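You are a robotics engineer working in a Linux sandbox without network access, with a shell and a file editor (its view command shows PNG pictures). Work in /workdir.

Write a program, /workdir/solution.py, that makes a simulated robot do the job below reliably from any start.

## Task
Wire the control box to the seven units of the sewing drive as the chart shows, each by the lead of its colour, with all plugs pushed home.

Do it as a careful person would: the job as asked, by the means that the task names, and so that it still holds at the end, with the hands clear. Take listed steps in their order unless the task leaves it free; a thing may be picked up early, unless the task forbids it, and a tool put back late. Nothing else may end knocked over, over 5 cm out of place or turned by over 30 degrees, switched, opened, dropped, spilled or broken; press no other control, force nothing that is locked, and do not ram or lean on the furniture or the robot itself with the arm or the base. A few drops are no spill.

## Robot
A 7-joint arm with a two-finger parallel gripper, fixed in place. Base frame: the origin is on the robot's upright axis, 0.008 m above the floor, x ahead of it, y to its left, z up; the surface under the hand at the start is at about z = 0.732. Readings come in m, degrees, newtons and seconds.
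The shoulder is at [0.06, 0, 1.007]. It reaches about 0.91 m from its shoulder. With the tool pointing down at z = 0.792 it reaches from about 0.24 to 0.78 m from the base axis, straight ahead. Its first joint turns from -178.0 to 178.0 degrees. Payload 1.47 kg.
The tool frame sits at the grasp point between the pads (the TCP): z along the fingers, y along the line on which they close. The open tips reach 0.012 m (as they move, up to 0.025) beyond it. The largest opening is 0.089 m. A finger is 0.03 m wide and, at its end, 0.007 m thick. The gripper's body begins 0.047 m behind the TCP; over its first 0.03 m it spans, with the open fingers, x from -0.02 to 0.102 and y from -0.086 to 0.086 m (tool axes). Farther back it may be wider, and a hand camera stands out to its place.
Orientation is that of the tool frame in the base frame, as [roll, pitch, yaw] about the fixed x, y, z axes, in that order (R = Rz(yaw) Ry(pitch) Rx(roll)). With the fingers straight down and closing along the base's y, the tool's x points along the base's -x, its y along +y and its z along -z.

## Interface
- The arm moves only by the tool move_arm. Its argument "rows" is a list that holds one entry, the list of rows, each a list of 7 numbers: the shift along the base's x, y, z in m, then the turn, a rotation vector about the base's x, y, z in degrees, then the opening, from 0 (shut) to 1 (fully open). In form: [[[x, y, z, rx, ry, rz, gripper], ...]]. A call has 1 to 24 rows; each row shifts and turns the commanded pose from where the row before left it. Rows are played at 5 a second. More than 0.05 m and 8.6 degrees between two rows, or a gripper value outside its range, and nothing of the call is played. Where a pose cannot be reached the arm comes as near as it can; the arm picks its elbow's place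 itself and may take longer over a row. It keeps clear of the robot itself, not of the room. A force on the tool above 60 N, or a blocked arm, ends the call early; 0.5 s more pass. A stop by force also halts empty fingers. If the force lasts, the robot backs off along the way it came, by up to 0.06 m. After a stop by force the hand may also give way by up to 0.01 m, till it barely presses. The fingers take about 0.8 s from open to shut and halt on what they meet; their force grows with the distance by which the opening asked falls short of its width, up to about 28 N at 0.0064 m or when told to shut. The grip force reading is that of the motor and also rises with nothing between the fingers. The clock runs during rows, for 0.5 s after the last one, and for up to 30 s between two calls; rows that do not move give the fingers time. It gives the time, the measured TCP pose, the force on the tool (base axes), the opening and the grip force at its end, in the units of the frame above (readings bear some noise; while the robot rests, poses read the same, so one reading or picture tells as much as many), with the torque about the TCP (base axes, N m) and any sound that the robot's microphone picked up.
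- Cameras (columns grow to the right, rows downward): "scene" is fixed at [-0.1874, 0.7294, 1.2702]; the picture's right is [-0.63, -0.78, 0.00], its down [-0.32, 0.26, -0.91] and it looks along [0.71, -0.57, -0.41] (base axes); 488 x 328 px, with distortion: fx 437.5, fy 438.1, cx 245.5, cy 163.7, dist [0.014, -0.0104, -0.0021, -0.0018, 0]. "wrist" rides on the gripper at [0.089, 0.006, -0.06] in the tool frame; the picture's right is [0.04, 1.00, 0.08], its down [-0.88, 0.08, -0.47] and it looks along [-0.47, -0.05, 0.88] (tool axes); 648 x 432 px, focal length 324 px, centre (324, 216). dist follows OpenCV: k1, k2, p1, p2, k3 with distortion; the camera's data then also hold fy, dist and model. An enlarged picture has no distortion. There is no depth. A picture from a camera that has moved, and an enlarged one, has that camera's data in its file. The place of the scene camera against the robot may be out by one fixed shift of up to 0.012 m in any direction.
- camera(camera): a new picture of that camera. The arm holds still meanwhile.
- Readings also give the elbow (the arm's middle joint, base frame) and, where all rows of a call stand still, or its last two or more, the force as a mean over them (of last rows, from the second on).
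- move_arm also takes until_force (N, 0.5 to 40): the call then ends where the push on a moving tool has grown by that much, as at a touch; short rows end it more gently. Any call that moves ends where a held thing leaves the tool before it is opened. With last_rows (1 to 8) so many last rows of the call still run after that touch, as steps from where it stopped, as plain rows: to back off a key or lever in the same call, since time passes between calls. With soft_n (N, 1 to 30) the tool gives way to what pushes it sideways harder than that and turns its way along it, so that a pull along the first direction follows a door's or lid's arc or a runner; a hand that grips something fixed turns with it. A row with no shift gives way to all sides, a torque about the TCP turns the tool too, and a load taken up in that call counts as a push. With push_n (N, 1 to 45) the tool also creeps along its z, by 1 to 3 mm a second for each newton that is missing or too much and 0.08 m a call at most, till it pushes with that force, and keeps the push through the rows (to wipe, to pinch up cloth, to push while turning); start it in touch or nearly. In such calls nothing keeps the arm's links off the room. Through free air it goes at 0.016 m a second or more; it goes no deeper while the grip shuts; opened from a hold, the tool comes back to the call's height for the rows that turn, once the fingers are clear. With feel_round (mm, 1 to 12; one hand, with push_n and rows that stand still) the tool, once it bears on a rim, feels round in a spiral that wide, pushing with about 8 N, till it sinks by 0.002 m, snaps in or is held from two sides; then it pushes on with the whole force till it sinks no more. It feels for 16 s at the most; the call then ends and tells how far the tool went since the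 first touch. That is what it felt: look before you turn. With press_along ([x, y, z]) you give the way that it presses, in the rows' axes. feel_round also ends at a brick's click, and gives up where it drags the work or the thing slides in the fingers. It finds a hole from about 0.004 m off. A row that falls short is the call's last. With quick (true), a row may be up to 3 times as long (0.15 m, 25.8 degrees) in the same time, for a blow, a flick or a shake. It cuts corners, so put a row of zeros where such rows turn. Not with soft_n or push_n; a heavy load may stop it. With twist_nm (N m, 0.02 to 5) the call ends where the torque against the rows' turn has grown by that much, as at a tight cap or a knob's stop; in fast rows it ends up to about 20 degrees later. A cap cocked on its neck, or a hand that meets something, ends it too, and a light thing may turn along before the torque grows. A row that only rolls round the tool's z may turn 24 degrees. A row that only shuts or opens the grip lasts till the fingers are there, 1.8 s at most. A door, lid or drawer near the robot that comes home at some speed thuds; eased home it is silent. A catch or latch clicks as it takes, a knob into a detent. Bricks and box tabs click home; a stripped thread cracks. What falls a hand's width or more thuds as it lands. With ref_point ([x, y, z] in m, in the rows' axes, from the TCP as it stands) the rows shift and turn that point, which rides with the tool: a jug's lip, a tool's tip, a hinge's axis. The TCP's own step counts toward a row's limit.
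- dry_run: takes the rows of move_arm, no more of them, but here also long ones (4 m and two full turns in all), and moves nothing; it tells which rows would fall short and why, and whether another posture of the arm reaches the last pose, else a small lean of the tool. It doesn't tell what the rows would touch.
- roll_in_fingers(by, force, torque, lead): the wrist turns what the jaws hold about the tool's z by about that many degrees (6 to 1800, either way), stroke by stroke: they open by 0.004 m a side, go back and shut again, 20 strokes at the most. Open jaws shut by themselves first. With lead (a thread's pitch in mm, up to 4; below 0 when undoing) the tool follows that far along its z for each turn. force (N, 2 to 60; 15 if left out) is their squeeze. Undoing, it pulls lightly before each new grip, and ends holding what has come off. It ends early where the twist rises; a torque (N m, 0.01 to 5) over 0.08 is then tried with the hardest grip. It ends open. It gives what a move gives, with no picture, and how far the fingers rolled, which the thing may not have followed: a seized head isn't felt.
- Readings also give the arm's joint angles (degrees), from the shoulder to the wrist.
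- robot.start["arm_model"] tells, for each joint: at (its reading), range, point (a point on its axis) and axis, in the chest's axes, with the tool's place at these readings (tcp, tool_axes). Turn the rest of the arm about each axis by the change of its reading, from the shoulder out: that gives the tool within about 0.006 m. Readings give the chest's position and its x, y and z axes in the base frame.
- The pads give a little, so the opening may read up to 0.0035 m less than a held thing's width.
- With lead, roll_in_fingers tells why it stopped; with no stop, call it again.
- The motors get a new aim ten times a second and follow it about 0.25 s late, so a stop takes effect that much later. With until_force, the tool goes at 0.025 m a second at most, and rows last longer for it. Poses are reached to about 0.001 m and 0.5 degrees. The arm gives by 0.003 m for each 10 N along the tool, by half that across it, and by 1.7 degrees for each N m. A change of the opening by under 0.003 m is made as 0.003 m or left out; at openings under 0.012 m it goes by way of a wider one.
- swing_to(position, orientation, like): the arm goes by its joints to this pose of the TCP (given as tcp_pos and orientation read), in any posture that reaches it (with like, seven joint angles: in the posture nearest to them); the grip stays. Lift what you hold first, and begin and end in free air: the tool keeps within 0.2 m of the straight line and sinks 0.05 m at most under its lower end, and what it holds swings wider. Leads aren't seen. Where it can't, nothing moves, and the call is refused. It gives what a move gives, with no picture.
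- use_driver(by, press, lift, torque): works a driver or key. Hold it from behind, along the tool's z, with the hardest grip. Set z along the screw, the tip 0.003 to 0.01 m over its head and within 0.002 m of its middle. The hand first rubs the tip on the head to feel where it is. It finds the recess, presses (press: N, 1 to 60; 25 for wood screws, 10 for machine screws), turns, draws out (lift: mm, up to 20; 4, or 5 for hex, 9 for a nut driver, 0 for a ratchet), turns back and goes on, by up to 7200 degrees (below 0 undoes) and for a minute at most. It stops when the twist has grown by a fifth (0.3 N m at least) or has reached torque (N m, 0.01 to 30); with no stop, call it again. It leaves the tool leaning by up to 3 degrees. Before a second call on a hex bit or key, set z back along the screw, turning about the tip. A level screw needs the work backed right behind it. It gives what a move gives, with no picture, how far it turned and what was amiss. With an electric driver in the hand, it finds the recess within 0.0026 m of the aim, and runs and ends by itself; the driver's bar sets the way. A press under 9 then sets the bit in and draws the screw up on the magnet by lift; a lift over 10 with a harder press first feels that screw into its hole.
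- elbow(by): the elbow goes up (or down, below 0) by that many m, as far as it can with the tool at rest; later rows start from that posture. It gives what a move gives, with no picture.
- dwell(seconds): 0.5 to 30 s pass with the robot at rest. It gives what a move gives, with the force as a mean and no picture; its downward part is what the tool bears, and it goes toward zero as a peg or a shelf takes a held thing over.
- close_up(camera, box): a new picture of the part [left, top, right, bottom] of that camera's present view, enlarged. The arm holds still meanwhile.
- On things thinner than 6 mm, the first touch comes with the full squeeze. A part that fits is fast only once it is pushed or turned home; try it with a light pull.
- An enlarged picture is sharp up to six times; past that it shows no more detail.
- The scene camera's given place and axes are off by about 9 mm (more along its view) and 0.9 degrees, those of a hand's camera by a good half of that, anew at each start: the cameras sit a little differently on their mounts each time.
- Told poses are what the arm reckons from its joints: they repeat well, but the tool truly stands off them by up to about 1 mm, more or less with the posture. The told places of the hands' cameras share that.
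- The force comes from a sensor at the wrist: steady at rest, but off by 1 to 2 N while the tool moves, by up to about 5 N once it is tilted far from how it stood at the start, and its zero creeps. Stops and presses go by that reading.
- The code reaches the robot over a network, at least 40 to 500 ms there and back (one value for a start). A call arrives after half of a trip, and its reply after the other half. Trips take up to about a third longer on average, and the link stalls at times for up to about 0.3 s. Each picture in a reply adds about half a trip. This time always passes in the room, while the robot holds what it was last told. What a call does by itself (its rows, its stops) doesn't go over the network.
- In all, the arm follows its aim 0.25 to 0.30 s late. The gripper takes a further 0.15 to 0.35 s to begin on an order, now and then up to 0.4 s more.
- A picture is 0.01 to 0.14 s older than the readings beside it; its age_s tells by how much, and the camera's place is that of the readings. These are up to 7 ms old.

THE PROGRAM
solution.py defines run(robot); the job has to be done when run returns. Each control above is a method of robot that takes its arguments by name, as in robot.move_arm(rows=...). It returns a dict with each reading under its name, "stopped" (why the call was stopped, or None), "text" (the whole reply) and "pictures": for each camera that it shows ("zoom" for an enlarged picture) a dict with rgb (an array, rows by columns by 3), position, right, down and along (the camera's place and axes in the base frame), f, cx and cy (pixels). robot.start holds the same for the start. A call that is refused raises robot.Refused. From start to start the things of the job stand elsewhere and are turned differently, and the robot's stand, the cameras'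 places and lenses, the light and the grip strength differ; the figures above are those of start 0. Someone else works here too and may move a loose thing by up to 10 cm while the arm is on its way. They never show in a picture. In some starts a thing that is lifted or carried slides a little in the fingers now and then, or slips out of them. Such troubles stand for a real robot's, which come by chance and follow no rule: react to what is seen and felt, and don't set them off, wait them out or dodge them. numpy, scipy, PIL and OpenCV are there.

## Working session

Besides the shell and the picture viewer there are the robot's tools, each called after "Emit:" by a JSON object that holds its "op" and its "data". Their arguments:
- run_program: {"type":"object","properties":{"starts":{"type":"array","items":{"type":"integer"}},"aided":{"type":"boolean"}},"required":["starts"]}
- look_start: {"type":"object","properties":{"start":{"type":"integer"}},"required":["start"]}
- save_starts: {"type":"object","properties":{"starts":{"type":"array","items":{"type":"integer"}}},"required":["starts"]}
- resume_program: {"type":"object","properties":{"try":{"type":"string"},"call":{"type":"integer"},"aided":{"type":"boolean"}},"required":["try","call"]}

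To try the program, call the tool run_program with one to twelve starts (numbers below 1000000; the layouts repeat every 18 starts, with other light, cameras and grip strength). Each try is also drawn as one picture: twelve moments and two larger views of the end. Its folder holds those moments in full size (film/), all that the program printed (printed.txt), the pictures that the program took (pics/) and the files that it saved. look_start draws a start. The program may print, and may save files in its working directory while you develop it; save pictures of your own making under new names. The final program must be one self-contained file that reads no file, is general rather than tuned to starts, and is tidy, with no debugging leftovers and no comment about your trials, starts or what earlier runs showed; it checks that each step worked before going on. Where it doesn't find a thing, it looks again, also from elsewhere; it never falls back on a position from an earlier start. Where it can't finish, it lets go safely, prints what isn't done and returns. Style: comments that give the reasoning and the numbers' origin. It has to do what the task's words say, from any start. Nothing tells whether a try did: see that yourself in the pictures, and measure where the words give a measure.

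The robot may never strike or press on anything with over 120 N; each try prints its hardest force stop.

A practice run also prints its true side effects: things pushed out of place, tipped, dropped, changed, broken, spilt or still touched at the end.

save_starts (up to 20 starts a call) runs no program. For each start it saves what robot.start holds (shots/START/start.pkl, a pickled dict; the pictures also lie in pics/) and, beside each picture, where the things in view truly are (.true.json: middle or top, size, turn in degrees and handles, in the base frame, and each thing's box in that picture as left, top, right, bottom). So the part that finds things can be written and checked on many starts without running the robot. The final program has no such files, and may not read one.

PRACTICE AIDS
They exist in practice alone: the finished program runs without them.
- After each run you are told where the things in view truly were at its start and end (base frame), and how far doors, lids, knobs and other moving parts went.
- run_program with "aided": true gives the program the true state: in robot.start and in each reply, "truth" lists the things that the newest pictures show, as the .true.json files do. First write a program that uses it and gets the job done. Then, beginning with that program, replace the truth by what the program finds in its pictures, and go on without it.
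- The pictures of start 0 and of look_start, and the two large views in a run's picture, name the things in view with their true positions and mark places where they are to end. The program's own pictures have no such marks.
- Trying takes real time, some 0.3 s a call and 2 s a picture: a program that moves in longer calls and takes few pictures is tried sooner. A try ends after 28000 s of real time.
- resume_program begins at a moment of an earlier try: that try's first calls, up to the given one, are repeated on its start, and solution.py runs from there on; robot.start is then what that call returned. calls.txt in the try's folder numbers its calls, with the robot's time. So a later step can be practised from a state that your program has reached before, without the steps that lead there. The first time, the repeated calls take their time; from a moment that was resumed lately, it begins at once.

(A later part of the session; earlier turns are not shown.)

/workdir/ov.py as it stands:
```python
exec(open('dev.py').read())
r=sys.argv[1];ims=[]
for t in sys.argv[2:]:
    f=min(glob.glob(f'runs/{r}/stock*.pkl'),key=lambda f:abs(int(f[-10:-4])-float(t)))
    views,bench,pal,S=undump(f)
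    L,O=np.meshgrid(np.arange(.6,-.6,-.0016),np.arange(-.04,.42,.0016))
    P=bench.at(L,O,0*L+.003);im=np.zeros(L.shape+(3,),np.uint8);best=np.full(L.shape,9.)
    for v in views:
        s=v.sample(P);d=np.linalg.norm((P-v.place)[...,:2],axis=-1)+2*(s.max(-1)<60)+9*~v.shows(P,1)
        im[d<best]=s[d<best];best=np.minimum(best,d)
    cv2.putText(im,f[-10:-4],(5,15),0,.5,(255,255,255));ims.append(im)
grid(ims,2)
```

```bash
cd /workdir && cat src/h_job.py
```

```text
class Job:
    def __init__(self, robot):
        self.arm = Arm(robot)
        self.sockets, self.loose = [], {}
        self.mistaken, self.failed = [], []   # things that were no plugs after all, and grasps that came to nothing
        self.bench = self.hand = self.palette = self.layout = self.scenes = None

    # Looking

    def overview(self):
        """Pictures from straight above that cover the bench, taken from the end that the hand is nearer to."""
        above = np.array([*self.arm.aim[:2], max(self.arm.aim[2], self.bench.origin[2] + 0.16)])
        self.arm.travel(self.arm.within_reach(above, hand_axes(self.arm.side), 0.02), lean=UPRIGHT)
        self.arm.opening = FULL_OPENING   # out of the camera's way
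        way = 1 if self.bench.locate(self.arm.aim)[0] > 0 else -1
        views = []
        for left in (0.33, 0.0, -0.33):
            self.arm.aim_camera(self.bench.at(way * left, 0.16, 0), 0.37, 0, 2)
            views.append(self.arm.look())
        return views

    def plugs_in(self, scene, socket):
        """The plugs of a socket's lead in a picture, but for any that is in a socket."""
        plugs = scene.plugs(socket.colour, socket.kind)
        for other in self.sockets:
            if (other.filled or other.half_in) and other.colour == socket.colour:
                seen_at = scene.view.on_plane(scene.view.pixel(other.place - self.bench.inward * 0.016), self.bench.at(0, 0, 0.006))
                plugs = [plug for plug in plugs if np.linalg.norm(plug.middle - seen_at) > 0.025]
        return plugs

    def look_at(self, socket):
        self.arm.aim_camera(socket.place - self.bench.inward * 0.06, 0.3, 0, 10)
        return Scene(self.arm.look(), self.bench, self.palette)

    def check_seated(self, socket):
        """Whether a plug is in the socket, and how far: a tug on a cord may have pulled it out again."""
        home = Plug(socket.colour, socket.kind, self.bench.size).at(socket.place - self.bench.inward * 0.014 * self.bench.size, self.bench.facing)
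        scenes, socket.half_in = [scene for scene in self.scenes if scene.view.shows(socket.place, 5)], None
        if not (scenes or not self.open_sockets() or socket.misses and not socket.filled):
            return
        for last_look in (not scenes, True):
            if last_look:
                scenes.append(self.look_at(socket))
            # It is placed with a regard for cords that lie over it, but scored by its own colour alone.
            fits = [scene.fit(home, (-2, 0, 2), np.arange(-0.012, 0.0031, 0.0005), np.linspace(-0.002, 0.002, 9), overlaid=True) for scene in scenes]
            fits = [scene.fit(plug, [0], [0], [0]) for scene, plug in zip(scenes, fits)]
            log("seated" if socket.filled else "seatedno", socket.name, socket.colour, [(round(f.score, 2), round(float((f.middle - home.middle) @ home.ahead) * 1e3, 1)) for f in fits])  # DEV
            # A plug scores over 0.6 and an empty socket under 0.25. These pictures place a plug to within 2 mm.
            gap = min(((home.middle - plug.middle) @ home.ahead for plug in fits if plug.score > 0.42), default=np.inf)
            # The white cord across its front makes it seem to stand out, so each time that it is pushed home anew it is trusted further.
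            if socket.filled and gap < 0.0035 * (1 + socket.doubts):
                return
            if last_look or not socket.filled:
                break
        if socket.filled: log("UNSEATED", socket.name)  # DEV
        socket.filled, socket.doubts = False, socket.doubts + socket.filled
        if gap < np.inf and max(plug.score for plug in fits) > 0.55 and socket.waits < 3 and not socket.empty:
            socket.half_in = home.at(home.middle - home.ahead * gap, home.pointing)

    def is_mistaken(self, plug):
        return any(p.colour == plug.colour and np.linalg.norm(p.middle - plug.middle) < 0.012 for p in self.mistaken)

    def take_stock(self, views):
        self.scenes = [Scene(view, self.bench, self.palette) for view in views]
        self.layout, self.loose = Layout(self.bench), {}
        for scene in self.scenes:
            self.layout.add(scene)
        for socket in self.sockets:
            self.check_seated(socket)
        self.bench.plugged = [self.bench.locate(s.place)[0] for s in self.sockets if s.filled]
        for colour, socket in {s.colour: s for s in self.open_sockets()}.items():
            kept, wanted = [], len(self.open_sockets(colour))
            for plug in sorted((p for scene in self.scenes for p in self.plugs_in(scene, socket)), key=lambda p: -p.score):
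                if plug.score > 0.55 and not self.is_mistaken(plug) and all(np.linalg.norm(plug.middle - p.middle) > 0.02 for p in kept):
                    kept.append(plug)
            if len(kept) < wanted:
                # A plug that is in a gap, under other leads or over the edge is where its cord ends.
                end = self.layout.far_end(colour, kept[0].middle if kept else socket.mate.place)
                if end:
                    kept.append(Plug(colour, socket.kind, self.bench.size).at(*end))
            self.loose[colour] = kept[:wanted]
        log("stock", {c: [(*self.bench.locate(p.middle)[:2].round(3).tolist(), round(wrap(p.pointing - self.bench.facing)), round(p.score, 2)) for p in ps] for c, ps in self.loose.items()})  # DEV

    def look_closely(self, colour_socket, middle, side):
        """The plug near a place, from a hand's width above it. None if there is none."""
        # The camera stands 0.089 from the hand's axis. It should look down steeply, and not from behind the faces.
        left, out, _ = self.bench.locate(middle - heading(side) * 0.035)
        target = self.bench.at(left, max(out, 0.05, 0.082 * heading(side) @ self.bench.inward), 0)
        twist = np.clip(wrap(side - bearing(target)), -165, 165)
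        side = bearing(target) + twist
        for tilt in range(0, 41, 10):   # leaning outward lengthens the reach
            lean = heading(-90 - twist) * tilt
            axes = hand_axes(side, lean)
            place = target + axes[:, 2] * 0.135 / axes[2, 2]
            if self.arm.spare_reach(place, axes) > 0.005:
                break
        self.arm.travel(self.arm.within_reach(place, axes), side, lean, 0.02)
        for zoom in (2.4, 1.3):
            scene = Scene(self.arm.look(middle, zoom), self.bench, self.palette)
            self.layout.add(scene, newer=True)
            plugs = [plug for plug in self.plugs_in(scene, colour_socket) if plug.score > 0.45]
            log("close", colour_socket.colour, [(self.bench.locate(p.middle).round(4).tolist(), round(wrap(p.pointing - self.bench.facing)), round(p.score, 2), p.roll) for p in plugs])  # DEV
            if plugs:
                return max(plugs, key=lambda plug: plug.score - 3 * np.linalg.norm(plug.middle - middle))
        return None

    def feel_bench(self):
        """The bench's height, by a touch on a bare patch."""
        left, out, _ = np.moveaxis(self.bench.locate(self.layout.grid), -1, 0)
        merit = np.minimum(self.layout.room(), 0.035) - 0.02 * np.abs(left) - 0.05 * np.abs(out - 0.14) - (np.abs(out - 0.18) > 0.1)
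        spot = self.layout.grid[np.unravel_index(merit.argmax(), merit.shape)]
        self.arm.travel(spot + UP * 0.06, self.bench.facing, UPRIGHT, 0.018)
        self.arm.move(spot + UP * 0.036)
        if self.arm.move(spot + UP * 0.005, until_force=3):
            raise Trouble("the bench is not where the pictures put it")
        self.arm.ease()
        top = self.arm.place[2] - TIP - 0.0006
        log("bench felt", top - self.bench.origin[2])  # DEV
        self.arm.shift(UP * 0.06)
        return top

    # Choosing

    def open_sockets(self, colour=None):
        return [s for s in self.sockets if not s.filled and colour in (None, s.colour)]

    def snares(self, socket):
        """How deep each place lies in the loops of plugged leads that can't stretch to this socket.

        A plug that is lifted out of such a loop threads it, and is then held back by it.
        """
        far = [s for s in self.sockets[::2] if s.filled and s.mate.filled
               and np.linalg.norm(s.place - socket.place) + np.linalg.norm(s.mate.place - socket.place) > SLACK * self.bench.size]
        return np.max([np.full(self.layout.detail.shape, -1.0)] + [self.layout.depth_in_loop(s) for s in far], 0)

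    def snared(self, plug, socket):
        """Whether such a loop lies round the plug's sleeve, or against it."""
        return self.snares(socket)[self.layout.cells(plug.middle - plug.ahead * 0.02)] > -0.007

    def end_cost(self, plug, socket, other):
        """What speaks against beginning a lead with this plug, rather than with the other."""
        sleeve = socket.place - self.bench.inward * 0.045
        push = np.linalg.norm(other.middle - plug.middle) - np.linalg.norm(other.middle - socket.place)
        cost = 0.05 * max(push, -0.3 * push) + 0.05 * self.snared(plug, socket)
        if self.bench.locate(other.middle)[1] > self.bench.depth - 0.005:
            return cost - 0.3   # a lead that hangs over the edge is made fast before it can slide off
        # If the cord stays straight, it may shove the other plug off the bench.
        shoved = sleeve + unit(other.middle - sleeve) * (LEAD - 0.07)
        return cost + 0.5 * np.clip(self.bench.locate(shoved)[1] - self.bench.depth, 0, 0.15)

    def choose(self):
        """The next plug and its socket.

        Leads near the faces go first, before cords hang over them. A lead's left end goes to its left
        socket, and of the two ends the one goes first that shoves the other less: the cords are stiff.
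        """
        options = []
        for colour, plugs in self.loose.items():
            sockets = sorted(self.open_sockets(colour), key=lambda s: s.place @ self.bench.left)
            plugs = sorted(plugs, key=lambda p: (p.middle + 0.03 * p.ahead) @ self.bench.left)
            if len(plugs) == 1 and len(sockets) == 2:
                sockets = [sockets[int(plugs[0].ahead @ self.bench.left > 0)]]
            nearest = min((self.bench.locate(p.middle)[1] for p in plugs), default=0)
            for plug, socket in zip(plugs, sockets):
                cost = nearest + 0.1 * self.bench.locate(plug.middle)[1] - 0.1 * socket.mate.filled + 0.1 * socket.waits + 0.01 * socket.misses
                cost += sum(self.end_cost(plug, socket, other) for other in plugs if other is not plug)
                if len(sockets) == 2:
                    # A socket that is only reached by way of its mate goes first of all, while there is room beside that.
                    cost += (pitch_for(self.arm, self.bench, socket.mate) is None) - (pitch_for(self.arm, self.bench, socket) is None)
                if socket.misses < 12:
                    options.append((cost, plug, socket))
        return min(options, key=lambda option: option[0])[1:] if options else (None, None)

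    # Making room

    def past_edge(self, colour, places, pointings):
        """How much too near the bench's edge a lead is laid at these places, pointing these ways.

        Its stiff cord runs on straight for about 0.08 and sweeps other leads before it. One with neither end plugged in would fall.
        """
        others_loose = any(s.colour != colour and not s.mate.filled for s in self.open_sockets())
        out = self.bench.locate(places)[:, 1] + np.maximum(0.04, 0.08 * heading(pointings) @ self.bench.inward)
        return np.maximum(0, out + 0.04 * others_loose - self.bench.depth)

    def spot_merit(self, plug, socket, middles, pointings):
        """How good these places are for a plug to be picked up from."""
        spine = middles[:, None] + np.linspace(-0.028, 0.028, 7)[:, None] * heading(pointings)[:, None]
        _, out, _ = np.moveaxis(self.bench.locate(spine), -1, 0)
        merit = np.minimum(self.layout.room(plug.colour)[self.layout.cells(spine)].min(1), 0.03)
        if socket.turns:
            # Upright loops in its cord have rolled it, and they go when the lead is stretched. Rolling it by hand needs room.
            ends = [socket.mate.place] if socket.mate.filled else [other.middle for other in self.loose[plug.colour]]
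            end = max(ends, key=lambda place: np.linalg.norm(place - plug.middle), default=plug.middle)
            merit += 0.3 * np.minimum(np.linalg.norm(middles - end, axis=1), SLACK + 0.1) + 0.15 * np.minimum(out.min(1), 0.22)
        merit -= np.maximum(0, 0.085 - out.min(1)) + 2 * np.maximum(0, out.max(1) - self.bench.depth + 0.04)
        merit -= self.past_edge(plug.colour, middles, pointings) + 0.5 * np.maximum(0, self.snares(socket)[self.layout.cells(spine)].max(1) + 0.02)
        merit -= np.maximum(0, np.linalg.norm((middles - self.arm.shoulder)[:, :2], axis=1) - 0.67)
        merit -= 0.002 * np.maximum(0, np.abs(wrap(pointings - bearing(middles))) - 150)
        return merit

    def within_slack(self, socket, places, length):
        mate = socket.mate
        return np.linalg.norm(places - mate.place, axis=1) < length if mate.filled else np.ones(len(places), bool)

    def failures_at(self, point, radius):
        return sum(np.linalg.norm((grasp.point - point)[:2]) < radius for grasp in self.failed)

    def relocate(self, grasp, height, *move):
        """Grip a lead and lay it elsewhere (see Hand.set_down). Returns whether it got there."""
        if not self.hand.take(grasp, 0.6 * grasp.width, height) or self.arm.width < grasp.closing + 0.0013:
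            self.hand.let_go(grasp.opening, -grasp.way_in)
        elif self.hand.set_down(grasp, *move):
            return True
        self.failed.append(grasp)
        return False

    def move_by_body(self, plug, socket):
        """Lay the plug where the fingers have room. Returns where to look for it, or None if it cannot be had by its body."""
        options = []
        for along in (0, 0.008, 0.014, 0.02, -0.008, -0.016) if plug.score else ():
            grasps = (body_grasp(self.bench, plug, plug.middle + along * plug.ahead, plug.pointing + back, pitch, roll)
                      for pitch, roll in attitudes((0, 15, 30), 24) for back in (0, 180))
            grasp = next((g for g in grasps if g.possible(self.arm)), None)
            if grasp and (along >= 0 or grasp.pitch == 0):
                clutter = grasp.clutter(self.layout, plug.colour)
                options.append((clutter + 2500 * abs(along) + 3 * abs(grasp.roll) + 250 * self.failures_at(grasp.point, 0.005), clutter, grasp))
        cost, clutter, grasp = min(options, key=lambda option: option[0], default=(np.inf, 0, None))
        if cost > 500 + 400 * socket.misses:
            return None
        # The cord should trail straight behind the plug, or it would push the plug about once that is let go.
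        trailing = np.unwrap([plug.pointing] + [way for _, way, _ in self.layout.follow(plug)[:16]], period=360).mean()
        steps = np.arange(-0.14, 0.141, 0.01)
        ahead, aside, turn_by = (a.ravel() for a in np.meshgrid(steps, steps, np.arange(-160.0, 161.0, 20.0)))
< truncated lines 236-256 >
...None], len(shifts), 0), np.zeros(len(shifts))
        for _ in range(30):
            chains[:, 0] += shifts / 30
            for k, link in enumerate(links):
                gap = chains[:, k + 1] - chains[:, k]
                chains[:, k + 1] = chains[:, k] + gap * link / np.linalg.norm(gap, axis=1, keepdims=True)
            drawn += np.linalg.norm(gap, axis=1) - link
        pointings, trailing = bearing(chains[:, -1] - chains[:, -2]), bearing(chains[:, 1] - chains[:, 0])
        turns = np.clip(wrap(trailing - trail[index][1]), -60, 60)
        merit = self.spot_merit(plug, socket, chains[:, -1], pointings) - 0.05 * lengths - 0.3 * (np.linalg.norm(chains[:, -1] - plug.middle, axis=1) < 0.03)
        # It is a gain to get the plug out from under the leads that cross it or its cord.
        line = np.array([plug.middle + plug.ahead * along for along in np.arange(0.025, -0.021, -0.005)] + [point for point, _, _ in trail[:index]])
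        crossed = np.cumsum(self.layout.taken(plug.colour)[self.layout.cells(line)])
        merit += 0.003 * np.minimum(np.interp(drawn, 0.005 * np.arange(len(line)), crossed), 10)
        merit -= (self.bench.locate(chains[:, 0])[:, 1] < 0.08) | ~self.within_slack(socket, chains[:, 0], SLACK - 0.005 * index)
        merit -= self.past_edge(plug.colour, chains[:, 0], trail[index][1] + turns) > 0
        merit -= np.linalg.norm((chains[:, 0] - self.arm.shoulder)[:, :2], axis=1) > 0.68
        # The rest of the cord is stiff enough to shove the other plug about, and a plug in a gap only comes straight out.
        merit -= (0.05 if socket.mate.filled else 0.2) * np.maximum(0, -shifts @ heading(trail[min(index + 10, len(trail) - 1)][1]))
        if self.bench.locate(plug.shoulder + plug.ahead * plug.pin)[1] < 0 and plug.ahead @ self.bench.inward > 0.5:
            merit -= np.abs(shifts @ self.bench.left)
        best = merit.argmax()
        return merit[best], shifts[best], turns[best], (chains[best, -1], pointings[best])

    def cord_grasps(self, trail, socket):
        """The grasps along a cord, the best first, each with its cost and its number on the trail."""
        snares, options = self.snares(socket), []
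        for index in range(4, len(trail), 2):
            point, way, seen = trail[index]
            point = np.array([*point[:2], self.bench.origin[2] + CORD / 2])
            grasps = (Grasp(self.bench, point, way + back, CORD + 0.003, 0, roll) for _, roll in attitudes((0,), 12) for back in (0, 180))
            grasp = next((g for g in grasps if seen and g.possible(self.arm)), None)
            if grasp:
                cost = 3e-4 * index + 1e-3 * abs(grasp.roll) + 4e-4 * grasp.clutter(self.layout, socket.colour)
                cost += 0.05 * self.failures_at(point, 0.025) + 0.5 * max(0, snares[self.layout.cells(point)] + 0.04)
                # Toward a socket the cord rises off the bench, and is not where it seems to be.
                options.append((cost + 0.004 * max(0, index - 60) * socket.mate.filled, index, grasp))
        return sorted(options)

    def move_by_cord(self, plug, socket):
        """Draw the plug into the open by its cord. Returns where to look for it, or None if the cord cannot be had."""
        trail = self.layout.follow(plug)
        pulls = [(*self.best_pull(plug, socket, trail, index), cost, grasp) for cost, index, grasp in self.cord_grasps(trail, socket)[:8]]
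        pulls = [pull for pull in pulls if pull[0] > -0.9]
        if not pulls:
            return None
        merit, shift, turn_by, end, cost, grasp = max(pulls, key=lambda pull: pull[0] - pull[4])
        twist = wrap(grasp.side - bearing(grasp.place))
        turn_by = np.clip(turn_by, -150 - twist, 150 - twist)
        log("by cord", self.bench.locate(grasp.point), shift @ self.bench.basis.T, self.bench.locate(end[0]), turn_by, merit, cost)  # DEV
        return end if self.relocate(grasp, 0.0, grasp.point, shift, turn_by) else (plug.middle, plug.pointing)

    def haul_in(self, plug, socket):
        """Fetch up a plug that hangs over the edge from its other end's socket. Returns where to look for it, or None if it doesn't hang.

        The cord is raised into a steep gable, which draws the plug on to the bench. Laid over to one side, it is too bowed to push it off again.
        """
        bench = self.bench
        if plug.score or not socket.mate.filled or bench.locate(plug.middle + plug.ahead * 0.09)[1] < bench.depth:
            return None
        options = self.cord_grasps(self.layout.follow(plug)[:20], socket)
        if not options:
            return None
        grasp, sleeve = options[0][2], socket.mate.place - bench.inward * 0.045 - UP * bench.socket_height
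        along, aside = unit(grasp.point - sleeve), unit(socket.mate.place - socket.place)
        beyond = max(0.08, LEAD - 0.08 - np.linalg.norm(grasp.point - sleeve))   # less a plug, and what the bends take up
        goal = sleeve + along * min((bench.depth - 0.145) / abs(along @ bench.inward), 0.3)
        foot = goal - along * 0.42 * beyond
        end = foot + unit(aside - along * (aside @ along)) * 0.8 * beyond
        end = self.arm.within_reach(end - bench.inward * max(0, 0.11 - bench.locate(end)[1]), grasp.axes, 0.02)
        log("by haul", bench.locate(grasp.point), bench.locate(goal), bench.locate(end), beyond)  # DEV
        self.relocate(grasp, 0.0, grasp.point, end - grasp.point, 0.0, foot + UP * 0.9 * beyond - grasp.point)
        return goal, bearing(goal - end)

    def covered(self, plug):
        """The area in square millimetres of other leads that lie over the plug."""
        along, aside = np.arange(-plug.length / 2 - 0.006, plug.length / 2 + plug.pin, 0.001), np.arange(-0.003, 0.0031, 0.001)
        cells = self.layout.cells(plug.middle + along[:, None, None] * plug.ahead + aside[:, None] * plug.across)
        other = sum(layer[cells] * (along[:, None] < plug.length / 2 - 0.002 if name == "white" else 1)
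                    for name, layer in self.layout.maps.items() if name != plug.colour)
        return int(np.sum(other > 0.5))

    def station_for(self, socket):
        """The socket itself or, if it is out of reach for a grip taken on the bench, a free one of its kind."""
        return next((s for s in (socket, socket.mate, *self.sockets)
                     if s.kind == socket.kind and not s.filled and pitch_for(self.arm, self.bench, s)), None)

    def grasp_for(self, plug, socket, least_pitch):
        """The grasp for plugging in, or None if there is no room for it."""
        options = attitudes({least_pitch, max(least_pitch, 17)}, 0 if plug.kind == "flat" else 16)
        if socket.stumbles > 1 and plug.kind != "flat":   # a roll of 12 degrees keeps one finger or the other above a cord
            options.insert(0, (least_pitch, 12 * (-1) ** socket.stumbles))
        grasps = (plug_grasp(self.bench, plug.laid_flat(), pitch, roll) for pitch, roll in options)
        grasp = next((g for g in grasps if g.possible(self.arm)), None)
        log("plan", least_pitch, plug.roll == 90, grasp and (grasp.pitch, grasp.roll, grasp.clutter(self.layout, plug.colour)), self.covered(plug))  # DEV
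        # A cord along a whole finger makes about 130 square millimetres. Mostly it rolls aside, or can be drawn aside.
        return grasp if grasp and grasp.clutter(self.layout, plug.colour) <= 200 + 20 * socket.misses else None

    def roll_for(self, plug, socket):
        """The first and last grasp for rolling a flat plug off its narrow side, or None if there is no room.

        Past 55 degrees the knuckles would meet the bench. In case the cord is twisted, the tries go either way in turn.
        """
        sleeve = plug.middle - plug.ahead * (plug.length / 2 + 0.0175)
        for way in (-1) ** socket.turns * np.array([1, -1]):
            for side, sign in ((plug.pointing, way), (plug.pointing + 180, -way)):
                first, last = Grasp(self.bench, sleeve, side, 0.009, 0, -24 * sign), Grasp(self.bench, sleeve, side, 0.006, 0, 53 * sign)
                if first.possible(self.arm) and last.possible(self.arm) and first.clutter(self.layout, plug.colour) < 60 + 20 * socket.misses:
                    return first, last
        return None

    def find_again(self, plug, socket):
        """A plug that has been moved to about this place: as it is seen from close by, or else where it seems to be."""
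        self.take_stock(self.overview())   # its cord has moved too, and has pushed others about
        nearest = min(self.loose[socket.colour], key=lambda p: np.linalg.norm(p.middle - plug.middle), default=None)
        seen = nearest and self.look_closely(socket, nearest.middle, nearest.pointing)
        return seen or self.look_closely(socket, plug.middle, plug.pointing), nearest

    def make_room(self, plug, socket, cord_first):
        """Bring a plug into the open. Returns it where it should lie now, or None if neither it nor its cord can be had."""
        for way in (self.haul_in, *(self.move_by_body, self.move_by_cord)[::-1 if cord_first else 1]):
            moved = way(plug, socket)
            if moved:
                return plug.at(*moved)
        return None

    def clear_hole(self, socket):
        """Wipe away a cord that leans on the face by the hole, and would keep the plug from going home."""
        scene = min(self.scenes, key=lambda scene: np.linalg.norm(scene.view.place - socket.place))
        for wipes in range(2):
            if wipes or not scene.view.shows(socket.place, 12):
                scene = self.look_at(socket)
            if not scene.cord_at(socket.place):
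                break
            self.hand.wipe(socket)

    def wire(self, plug, socket):
        """One attempt at a socket: free the plug if need be, pick it up and plug it in. Returns whether it is home."""
        station = self.station_for(socket)
        if station is None:
            return False
        self.clear_hole(socket)
        seen, fumbles, felt_on_edge = self.look_closely(socket, plug.middle, plug.pointing), 0, False
        for attempt in range(socket.misses, socket.misses + 6):
            if seen is None and plug.score > 0:
                self.mistaken.append(plug)
                return False
            plug = seen or plug
            covered = self.covered(plug) >= 12 + 6 * attempt or attempt < socket.misses + 2 and self.snared(plug, socket)
            ready = seen and fumbles < 2 and not covered
            on_edge = plug.roll == 90 or felt_on_edge
            socket.turns, felt_on_edge = socket.turns + on_edge, False
            # For a flat plug on its narrow side, the lead is stretched first. Two tries at rolling it follow.
            if ready and on_edge and socket.turns % 3 != 1 and (grasps := self.roll_for(plug, socket)):
                self.hand.roll_over(*grasps)
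            elif ready and not on_edge and (grasp := self.grasp_for(plug, socket, pitch_for(self.arm, self.bench, station))):
                # A kink in its own cord goes wherever the plug is laid. A flat plug can be held above that.
                height = 0.8 * CORD * (socket.stumbles > 1 and plug.kind == "flat")
                down = self.hand.take(grasp, height + 0.0025, height)
                socket.stumbles += not down
                plug = plug.laid_flat()
                if down and self.hand.holds_corners(plug):
                    grasp = self.hand.square_up(plug, grasp, station)
                if down and self.hand.holds(plug):
                    return self.hand.plug_in(plug, grasp, socket, station)
                felt_on_edge = plug.kind == "flat" and down and 0.009 < self.arm.width < 0.019
                self.hand.let_go(grasp.opening + 0.003, -grasp.way_in)
                # A wrong grip is worth a second try on the spot; a place where the fingers do not get down is not.
                fumbles += 0 if felt_on_edge else 2 - down
            else:
                # What lies under other leads is drawn out by its cord. Every third time the other way goes first.
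                plug, fumbles = self.make_room(plug, socket, covered != (attempt % 3 == 2)), 0
            seen, plug = self.find_again(plug, socket) if plug else (None, None)
            if not (seen or plug):
                break
        return False

    def prepare(self):
        """Find the sockets, read the chart and measure the bench. Returns pictures of the leads."""
        survey = Survey(self.arm)
        survey.run()
        self.bench = survey.bench
        views = self.overview()
        self.bench.find_edge(views)
        self.palette = Palette(self.bench, views)
        self.take_stock(views)
        depth = self.bench.depth
        survey.adjust(self.feel_bench())
        self.bench, self.sockets = survey.bench, survey.sockets()
        self.bench.depth = depth
        self.hand = Hand(self.arm, self.bench)
        return [view.correct(self.arm.fix) for view in views]

    def next_step(self, views):
        """See how things stand and work on one socket. Returns False when there is nothing left to try."""
        self.take_stock(views)
        dump(f"stock{self.arm.reading['time']:06.0f}", (views, self.bench, self.palette, [(s.name, s.place, s.colour, s.kind, s.filled) for s in self.sockets]))  # DEV
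        if self.arm.reading["time"] > 3600: return False  # DEV
        plug, socket = next(((s.half_in, s) for s in self.sockets if s.half_in), None) or self.choose()
        if plug is None:
            return False
        log("=====", self.arm.reading["time"], socket.name, socket.colour)  # DEV
        self.hand.tug = min(8 + 2 * socket.misses, 14)
        try:
            socket.filled = self.hand.reseat(plug, socket) if socket.half_in else self.wire(plug, socket)
        finally:
            # A socket that was missed steps back till another one is done, which may have made room.
            socket.misses, socket.waits = socket.misses + (not socket.filled), socket.waits + 1
            for other in self.sockets if socket.filled else ():
                other.waits = 0
        return True

    def run(self):
        views = self.prepare()
        for _ in range(60):
            try:
                if not self.next_step(views or self.overview()):
                    break
            except Caught as caught:
                self.hand.get_clear(*caught.args)
            views = None


def run(robot):
    job = Job(robot)
    try:
        job.run()
    except (Trouble, Caught, robot.Refused) as trouble:
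        print("Stopped:", "the hand met something" if isinstance(trouble, Caught) else trouble)
        if job.hand:
            job.arm.note_pose()
            job.hand.get_clear(job.arm.aim, job.arm.side, job.arm.lean)
    if not job.sockets:
        print("Not done: no lead is plugged in.")
    for socket in job.open_sockets():
        print(f"Not done: the {socket.colour} lead is not in {socket.name}.")
```

```bash
cd /workdir && ls runs/054_start113 | grep stock | tr '\n' ' '; grep "=====" runs/054_start113/log.txt; python3 ov.py 054_start113 120 230 300 370 440 600 760 880; echo
```

```text
stock000096.pkl stock000252.pkl stock000319.pkl stock000397.pkl stock000462.pkl stock000632.pkl stock000785.pkl stock000902.pkl stock000974.pkl stock001143.pkl stock001215.pkl stock001275.pkl stock001337.pkl stock001411.pkl stock001477.pkl stock001564.pkl stock001647.pkl stock001715.pkl stock001775.pkl stock001849.pkl stock002013.pkl stock002077.pkl stock002153.pkl stock002479.pkl stock002745.pkl stock003022.pkl ===== 96.1 port 4 red
===== 251.7 the unit for port 2 green
===== 318.8 port 2 green
===== 396.8 the unit for port 1 blue
===== 462.1 port 1 blue
===== 632.1 the unit for port 6 orange
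===== 784.9 port 6 orange
===== 901.8 the unit for port 4 red
===== 973.9 port 7 purple
===== 1142.8 the unit for port 7 purple
===== 1215.2 the unit for port 7 purple
===== 1274.6 the unit for port 7 purple
===== 1336.9 the unit for port 3 yellow
===== 1411.4 the unit for port 7 purple
===== 1477.1 the unit for port 7 purple
===== 1563.5 port 3 yellow
===== 1647.0 the unit for port 7 purple
===== 1714.6 the unit for port 7 purple
===== 1775.4 the unit for port 5 white
===== 1848.9 the unit for port 7 purple
===== 2013.4 the unit for port 7 purple
===== 2077.0 port 5 white
===== 2153.2 the unit for port 7 purple
===== 2479.0 the unit for port 7 purple
===== 2744.6 the unit for port 7 purple
```

View /workdir/v/m.png

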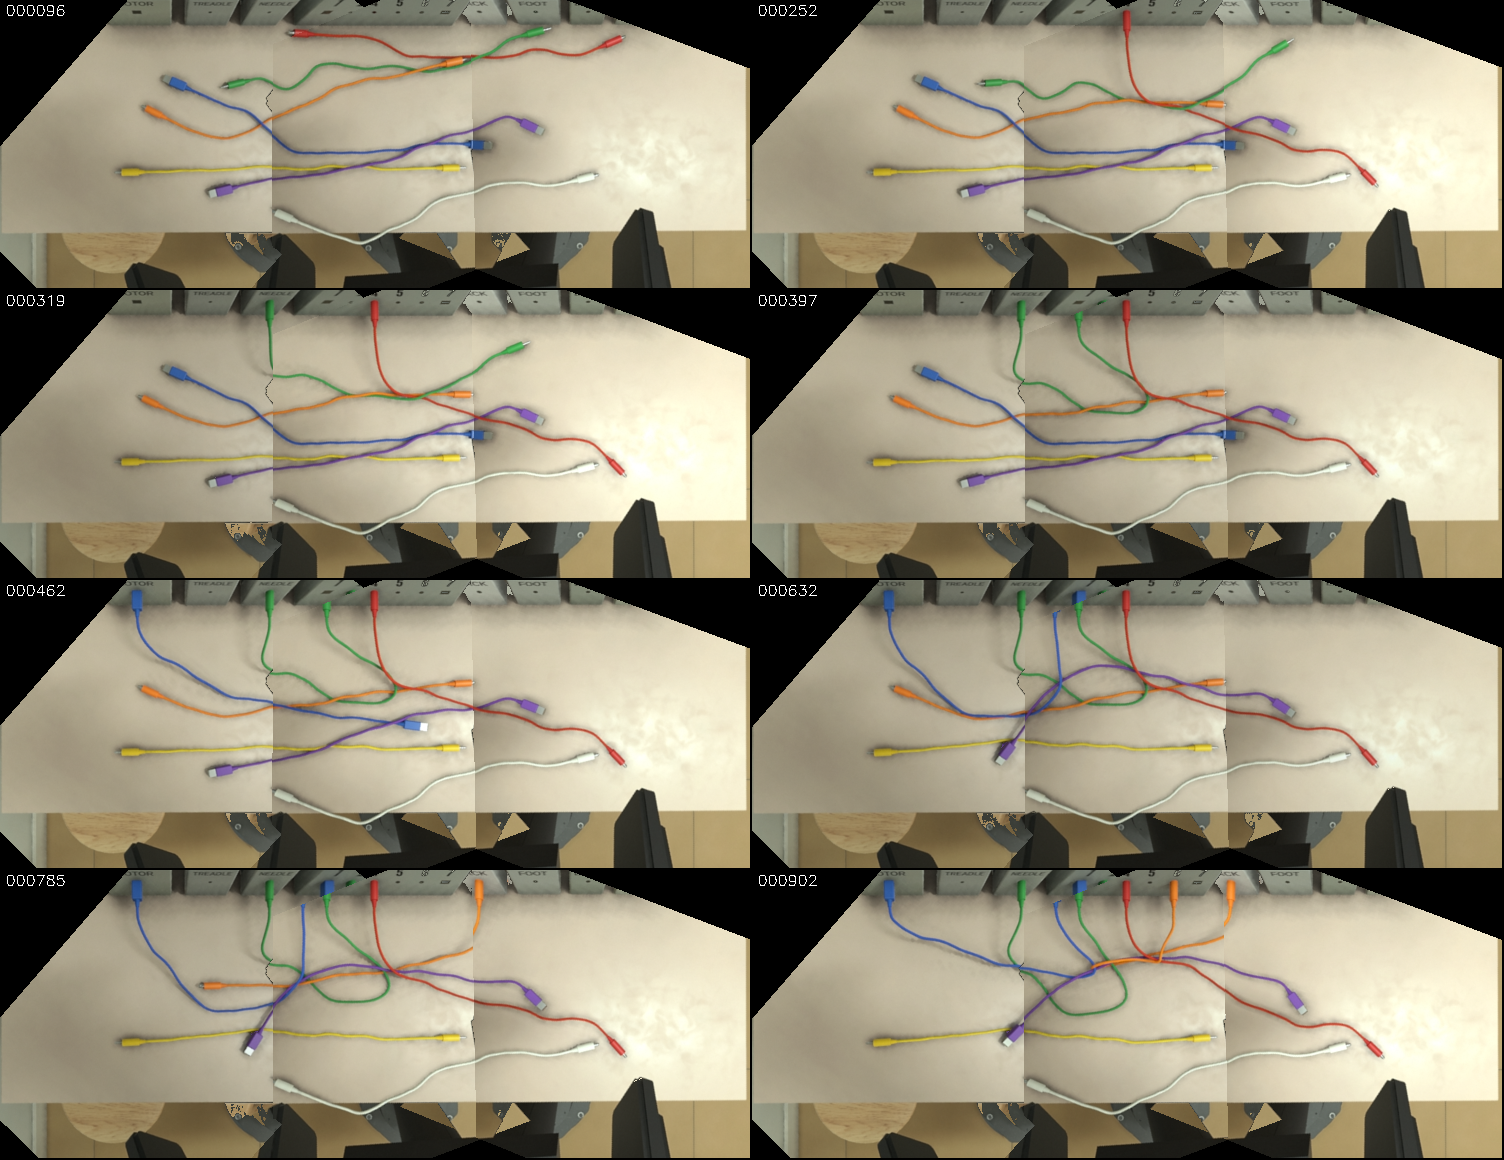

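```bash
cd /workdir && python3 ov.py 054_start113 974 1143 1215 1411 1715 2013 2153 3022; ./lg 054_start113 200 | sed -n 50,100p
```

```text
===== 632.1 the unit for port 6 orange
close orange [([-0.1402, 0.1232, 0.006], -86, 0.96, 0)]
plan 7 False (7, 0, 115) 0
spread 0.0027
spread 0.0029
take 7 0 0.0 height 0.0031 width 0 wanted 0.0112
close orange [([-0.1398, 0.1223, 0.006], -86, 0.98, 0)]
by body 60.0 10 0.02 [-0.1546, 0.0894, 0.006] 0.0 0.0262
take 0 0 0.0 height 0.0018 width 0.0112 wanted 0.0112
close orange [([-0.1559, 0.0891, 0.006], -86, 0.95, 0)]
plan 7 False (7, 0, 1) 0
take 7 0 0.0 height 0.0006 width 0.0112 wanted 0.0112
plug in the unit for port 6 orange [0.0214, -0.0, 0.0244] 7 -0.0
RESULT the unit for port 6 orange True
===== 784.9 port 6 orange
close orange [([0.2605, 0.1439, 0.006], 92, 0.95, 0)]
by cord [0.1739, 0.1437, 0.0022] [-0.1611, 0.0803, 0.0] [0.0907, 0.1861, 0.006] -21.9871 0.0057 0.0407
take 0 0 0.0 height 0.0002 width 0.0036 wanted 0.0075
close orange [([0.0553, 0.2148, 0.006], 111, 0.96, 0)]
plan 7 False (7, 0, 183) 12
take 7 0 0.0 height 0.0016 width 0.0112 wanted 0.0112
plug in port 6 orange [0.0202, -0.0, 0.0251] 7 0.0
RESULT port 6 orange True
===== 901.8 the unit for port 4 red
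close red [([-0.3951, 0.2453, 0.006], -134, 0.94, 0)]
plan 7 False (7, 0, 0) 0
take 7 0 0.0 height 0.0006 width 0.0112 wanted 0.0112
plug in the unit for port 4 red [0.0203, 0.0, 0.0242] 7 -0.0
RESULT the unit for port 4 red True
===== 973.9 port 7 purple
close purple [([0.1797, 0.2189, 0.006], 139, 0.99, 0)]
plan 7 False (7, 0, 116) 0
spread 0.0034
spread 0.003
take 7 0 0.0 height 0.0027 width 0 wanted 0.014
close purple [([0.1786, 0.2192, 0.006], 139, 1.0, 0)]
by body 90.0 50 -0.016 [0.2285, 0.1701, 0.006] -20.0 0.025
take 0 0 0.0045 height 0.0046 width 0.0148 wanted 0.014
close purple [([0.232, 0.1718, 0.006], 119, 1.0, 0)]
plan 7 False (7, 0, 0) 0
take 7 0 0.0 height 0.0001 width 0.0141 wanted 0.014
plug in port 7 purple [0.0203, 0.0, 0.0237] 7 0.0
RESULT port 7 purple True
===== 1142.8 the unit for port 7 purple
close purple [([-0.2717, 0.1729, 0.006], -120, 1.0, 0)]
plan 7 False (7, 0, 0) 0
take 7 0 0.0 height 0.0006 width 0.0141 wanted 0.014
plug in the unit for port 7 purple [0.0215, 0.0, 0.0243] 7 0.0
CARRY HIGH 0.0144 [1.1, 4.5, -0.6]
CARRY FAILED 0.0141 stopped in row 3: the force on the tool changed by as much as was asked; the commanded pose now lies on the row's line, as far along as the tool got
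===== 1215.2 the unit for port 7 purple
```

View /workdir/v/m.png

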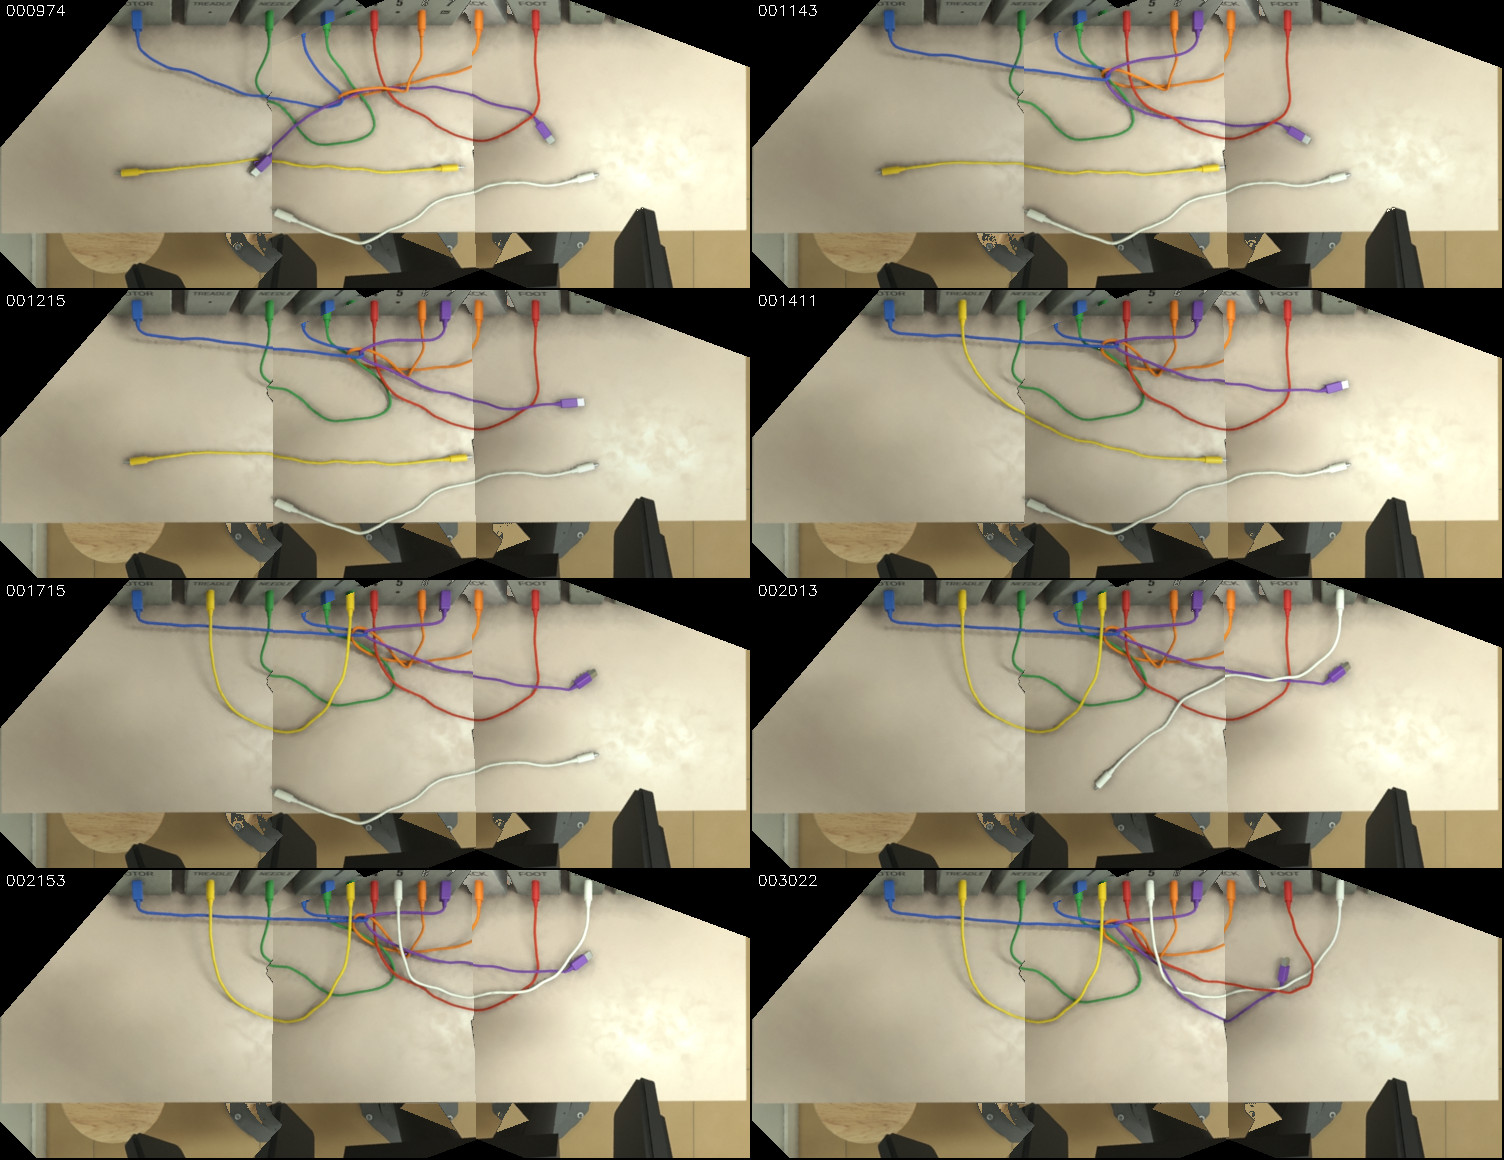

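```bash
cd /workdir && cat src/a_head.py; sed -n '/^class Layout/,$p' src/e_leads.py
```

```text
"""Wire the control box to the seven units of the sewing drive, as its chart shows.

Survey  finds the fourteen sockets and reads the chart. The pins are 3 to 11 mm wide and the hand's camera sits
        several millimetres off its told place, so the camera is first calibrated on the box's own print.
Scene   sorts a picture of the bench by colour and finds the plugs in it; Layout joins the pictures into a map.
Grasp   tells where the fingers have room on the bench, and Hold how a plug sits between them.
Hand    picks a plug up, looks at it in the fingers, feels for the hole and pushes till the plug snaps home.
Job     looks the bench over before every step, frees plugs that can't be had where they lie, and checks that
        those in their sockets are still home.

Lengths are in metres, angles in degrees and forces in newtons.
"""
import cv2
import numpy as np
from scipy import ndimage
from scipy.optimize import least_squares, linear_sum_assignment
from scipy.sparse.csgraph import dijkstra
from scipy.spatial.transform import Rotation

UP = np.array([0.0, 0.0, 1.0])
UPRIGHT = np.zeros(3)


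def unit(v):
    return np.asarray(v, float) / np.linalg.norm(v)


def heading(degrees):
    """The level unit vector with this bearing from the base's x, or one for each of many."""
    angle = np.radians(degrees)
    return np.stack([np.cos(angle), np.sin(angle), 0 * angle], -1)


def bearing(v):
    return np.degrees(np.arctan2(v[..., 1], v[..., 0]))


def wrap(degrees):
    return (degrees + 180.0) % 360.0 - 180.0


def turn(axis, degrees):
    return Rotation.from_rotvec(np.asarray(axis, float) * degrees, degrees=True).as_matrix()


def hand_axes(side, lean=UPRIGHT):
    """Tool axes with the camera's side (tool x) at this bearing and the fingers down, but for a lean.

    The lean is a rotation vector in degrees, in axes that are turned to that bearing.
    """
    return turn(UP, side) @ turn(lean, 1.0) @ np.diag([1.0, -1.0, -1.0])


def leaning(pitch, roll=0.0):
    """The lean that points the fingers toward the camera's side by `pitch`, then to the left of that by `roll`."""
    return Rotation.from_euler("yx", [-pitch, roll], degrees=True).as_rotvec(degrees=True)


def disc(radius):
    size = 2 * int(round(radius)) + 1
    return cv2.getStructuringElement(cv2.MORPH_ELLIPSE, (size, size))


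class View:
    """A picture with its pinhole camera. Pixel centres lie at half numbers."""

    def __init__(self, picture, fix=None):
        self.rgb = picture["rgb"]
        self.f, self.centre = picture["f"], np.array([picture["cx"], picture["cy"]])
        self.size = np.array(self.rgb.shape[1::-1])
        self.told_place = np.array(picture["position"], float)
        told = np.stack([picture[k] for k in ("right", "down", "along")], 1)
        self.told_axes = Rotation.from_matrix(told).as_matrix()
        self.correct(np.zeros(6) if fix is None else fix)

    def correct(self, fix):
        """Apply the mount's error: a shift and a rotation vector in the camera's own axes."""
        self.place = self.told_place + self.told_axes @ fix[:3]
        self.axes = self.told_axes @ Rotation.from_rotvec(fix[3:]).as_matrix()
        return self

    def pixel(self, points):
        local = (np.asarray(points) - self.place) @ self.axes
        return self.centre + self.f * local[..., :2] / np.maximum(local[..., 2:], 1e-3)

    def shows(self, points, margin=0):
        px = self.pixel(points)
        return np.all((px >= margin) & (px <= self.size - margin), axis=-1)

    def ray(self, pixels):
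        flat = (np.asarray(pixels, float) - self.centre) / self.f
        rays = np.concatenate([flat, np.ones_like(flat[..., :1])], -1) @ self.axes.T
        return rays / np.linalg.norm(rays, axis=-1, keepdims=True)

    def on_plane(self, pixels, point, normal=UP):
        rays = self.ray(pixels)
        return self.place + rays * (((point - self.place) @ normal) / (rays @ normal))[..., None]

    def sample(self, points, image=None):
        """The picture (or an image of its size) at a two-dimensional array of points."""
        px = (self.pixel(points) - 0.5).astype(np.float32)
        image = self.rgb if image is None else image
        return cv2.remap(image, px[..., 0], px[..., 1], cv2.INTER_LINEAR, borderMode=cv2.BORDER_REPLICATE)
class Layout:
    """Where the leads lie: a map of the bench for each colour, at a millimetre a pixel."""

    HALF = 0.65

    def __init__(self, bench):
        self.bench = bench
        self.grid = bench.at(np.arange(-self.HALF, self.HALF, 0.001)[None], np.arange(0.0, bench.depth + 0.01, 0.001)[:, None], 0.003)
        self.maps = {colour: np.zeros(self.grid.shape[:2], np.float32) for colour in (*HUES, "white")}
        self.detail, self.bodies = np.zeros(self.grid.shape[:2]), {}

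    def add(self, scene, newer=False):
        view = scene.view
        detail = view.shows(self.grid, 3) * (view.sample(self.grid, scene.hidden) < 0.5) / np.linalg.norm(self.grid - view.place, axis=2)
        better = detail > (0 if newer else self.detail)
        self.detail[better] = detail[better]
        for colour, layer in self.maps.items():
            seen = view.sample(self.grid, scene.maps[colour].astype(np.float32))
            if colour == "white":   # a white cord has darker bench on both sides, a patch of glare has not
                seen = 1.5 * cv2.morphologyEx(cv2.GaussianBlur(seen, (0, 0), 0.8), cv2.MORPH_TOPHAT, disc(8)) - 0.45
                seen -= cv2.dilate(view.sample(self.grid, scene.vivid), disc(2))
            seen[int(self.bench.depth * 1000) - 2:] = 0   # the floor
            layer[better] = np.clip(seen, 0, 1)[better]
            # The thick parts are plugs. Their pins have no colour, so each is lengthened by a pin at both ends.
            self.bodies[colour] = cv2.morphologyEx((layer > 0.5).astype(np.uint8), cv2.MORPH_OPEN, disc(4))
            for contour in cv2.findContours(self.bodies[colour], cv2.RETR_EXTERNAL, cv2.CHAIN_APPROX_SIMPLE)[0]:
                centre, sides, angle = cv2.minAreaRect(contour)
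                if max(sides) > 18:
                    corners = cv2.boxPoints((centre, [side + 22 if side == max(sides) else side / 2 for side in sides], angle))
                    cv2.fillConvexPoly(self.bodies[colour], corners.round().astype(np.int32), 1)

    def cells(self, points):
        left, out, _ = np.moveaxis(self.bench.locate(points), -1, 0)
        return (np.clip(np.round(out * 1000), 0, self.grid.shape[0] - 1).astype(int),
                np.clip(np.round((left + self.HALF) * 1000), 0, self.grid.shape[1] - 1).astype(int))

    def taken(self, but=None):
        """Where anything lies, but for the lead of one colour."""
        return (sum(layer for colour, layer in self.maps.items() if colour != but) > 0.5).astype(np.uint8)

    def room(self, but=None):
        """The distance from each place to the nearest lead."""
        return cv2.distanceTransform(1 - cv2.morphologyEx(self.taken(but), cv2.MORPH_OPEN, np.ones((2, 2))), cv2.DIST_L2, 3) * 0.001

    def points_on(self, colour):
        """Places 2 mm apart that a lead covers. Mere specks of its colour are left out."""
        seen = cv2.morphologyEx((self.maps[colour] > 0.5).astype(np.uint8), cv2.MORPH_OPEN, np.ones((2, 2)))
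        _, pieces = cv2.connectedComponents(seen)
        return self.grid[::2, ::2][((seen > 0) & (np.bincount(pieces.ravel())[pieces] > 60))[::2, ::2]]

    def depth_in_loop(self, socket):
        """How far each place lies inside the loop that a lead makes between this socket and its mate. Below zero is outside."""
        ends, points = np.array([socket.place, socket.mate.place]), self.points_on(socket.colour)
        rows, columns = self.cells(np.vstack([ends, points[np.linalg.norm(points[:, None] - ends, axis=2).sum(1) < LEAD + 0.04]]))
        inside = cv2.fillConvexPoly(np.zeros(self.detail.shape, np.uint8), cv2.convexHull(np.int32([columns, rows]).T), 1)
        return (cv2.distanceTransform(inside, cv2.DIST_L2, 3) - cv2.distanceTransform(1 - inside, cv2.DIST_L2, 3)) * 0.001

    def far_end(self, colour, start):
        """Where a lead is last seen, going along it from near `start`, and its bearing there. None if it is not seen."""
        points = self.points_on(colour)
        if len(points) < 40:
            return None
        # Jumps of up to 7 cm bridge other leads that lie along it, but cost more than keeping to the cord.
        gaps = np.linalg.norm(points[:, None] - points, axis=2)
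        ways = dijkstra(gaps ** 1.2 * (gaps < 0.07), indices=np.linalg.norm(points - start, axis=1).argmin())
        end = points[np.where(np.isfinite(ways), ways, 0).argmax()]
        return end, bearing(end - points[np.linalg.norm(points - end, axis=1) < 0.03].mean(0))

    def follow(self, plug, starts=(180,)):
        """Points 5 mm apart along a plug's cord, each with its bearing toward the plug and whether it is seen.

        Many paths grow side by side. They gain on the cord, lose on the bare bench and in bends, and pass free under other leads.
        """
        own, other = (cv2.GaussianBlur(layer.astype(np.float32), (0, 0), 1.2) for layer in (self.maps[plug.colour], self.taken(plug.colour)))
        gain = np.maximum(1.5 * own, 0.5 * np.maximum(other, self.detail == 0)) - 0.5
        gain[0] = -0.1   # this row stands for all that is behind the faces
        paths = (plug.middle - plug.ahead * (plug.length / 2 + 0.008)) * np.ones((len(starts), 1, 1))
        ways, totals, turns = plug.pointing + np.array(starts), np.zeros(len(starts)), np.arange(-32, 33, 8)
        best_total, best = 0.0, paths[0]
        for _ in range(80):
            parents = np.repeat(np.arange(len(ways)), len(turns))
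            ways = (ways[:, None] + turns).ravel()
            ends = paths[parents, -1] + 0.005 * heading(ways)
            totals = (totals[:, None] - 0.6 * (turns / 32) ** 2).ravel() + gain[self.cells(ends)]
            order = np.argsort(-totals)
            _, distinct = np.unique(np.round(np.column_stack([ends[:, :2] / 0.003, ways / 16]))[order], axis=0, return_index=True)
            kept = order[np.sort(distinct)[:200]]
            paths, ways, totals = np.concatenate([paths[parents[kept]], ends[kept, None]], 1), ways[kept], totals[kept]
            if totals[0] > best_total:
                best_total, best = totals[0], paths[0]
        if len(best) < 8 and len(starts) == 1:   # the cord may be folded back beside the plug
            return self.follow(plug, (80, -80))
        return [(best[k], bearing(best[max(k - 2, 0)] - best[k + 2]), own[self.cells(best[k])] > 0.4) for k in range(1, len(best) - 2)]
```

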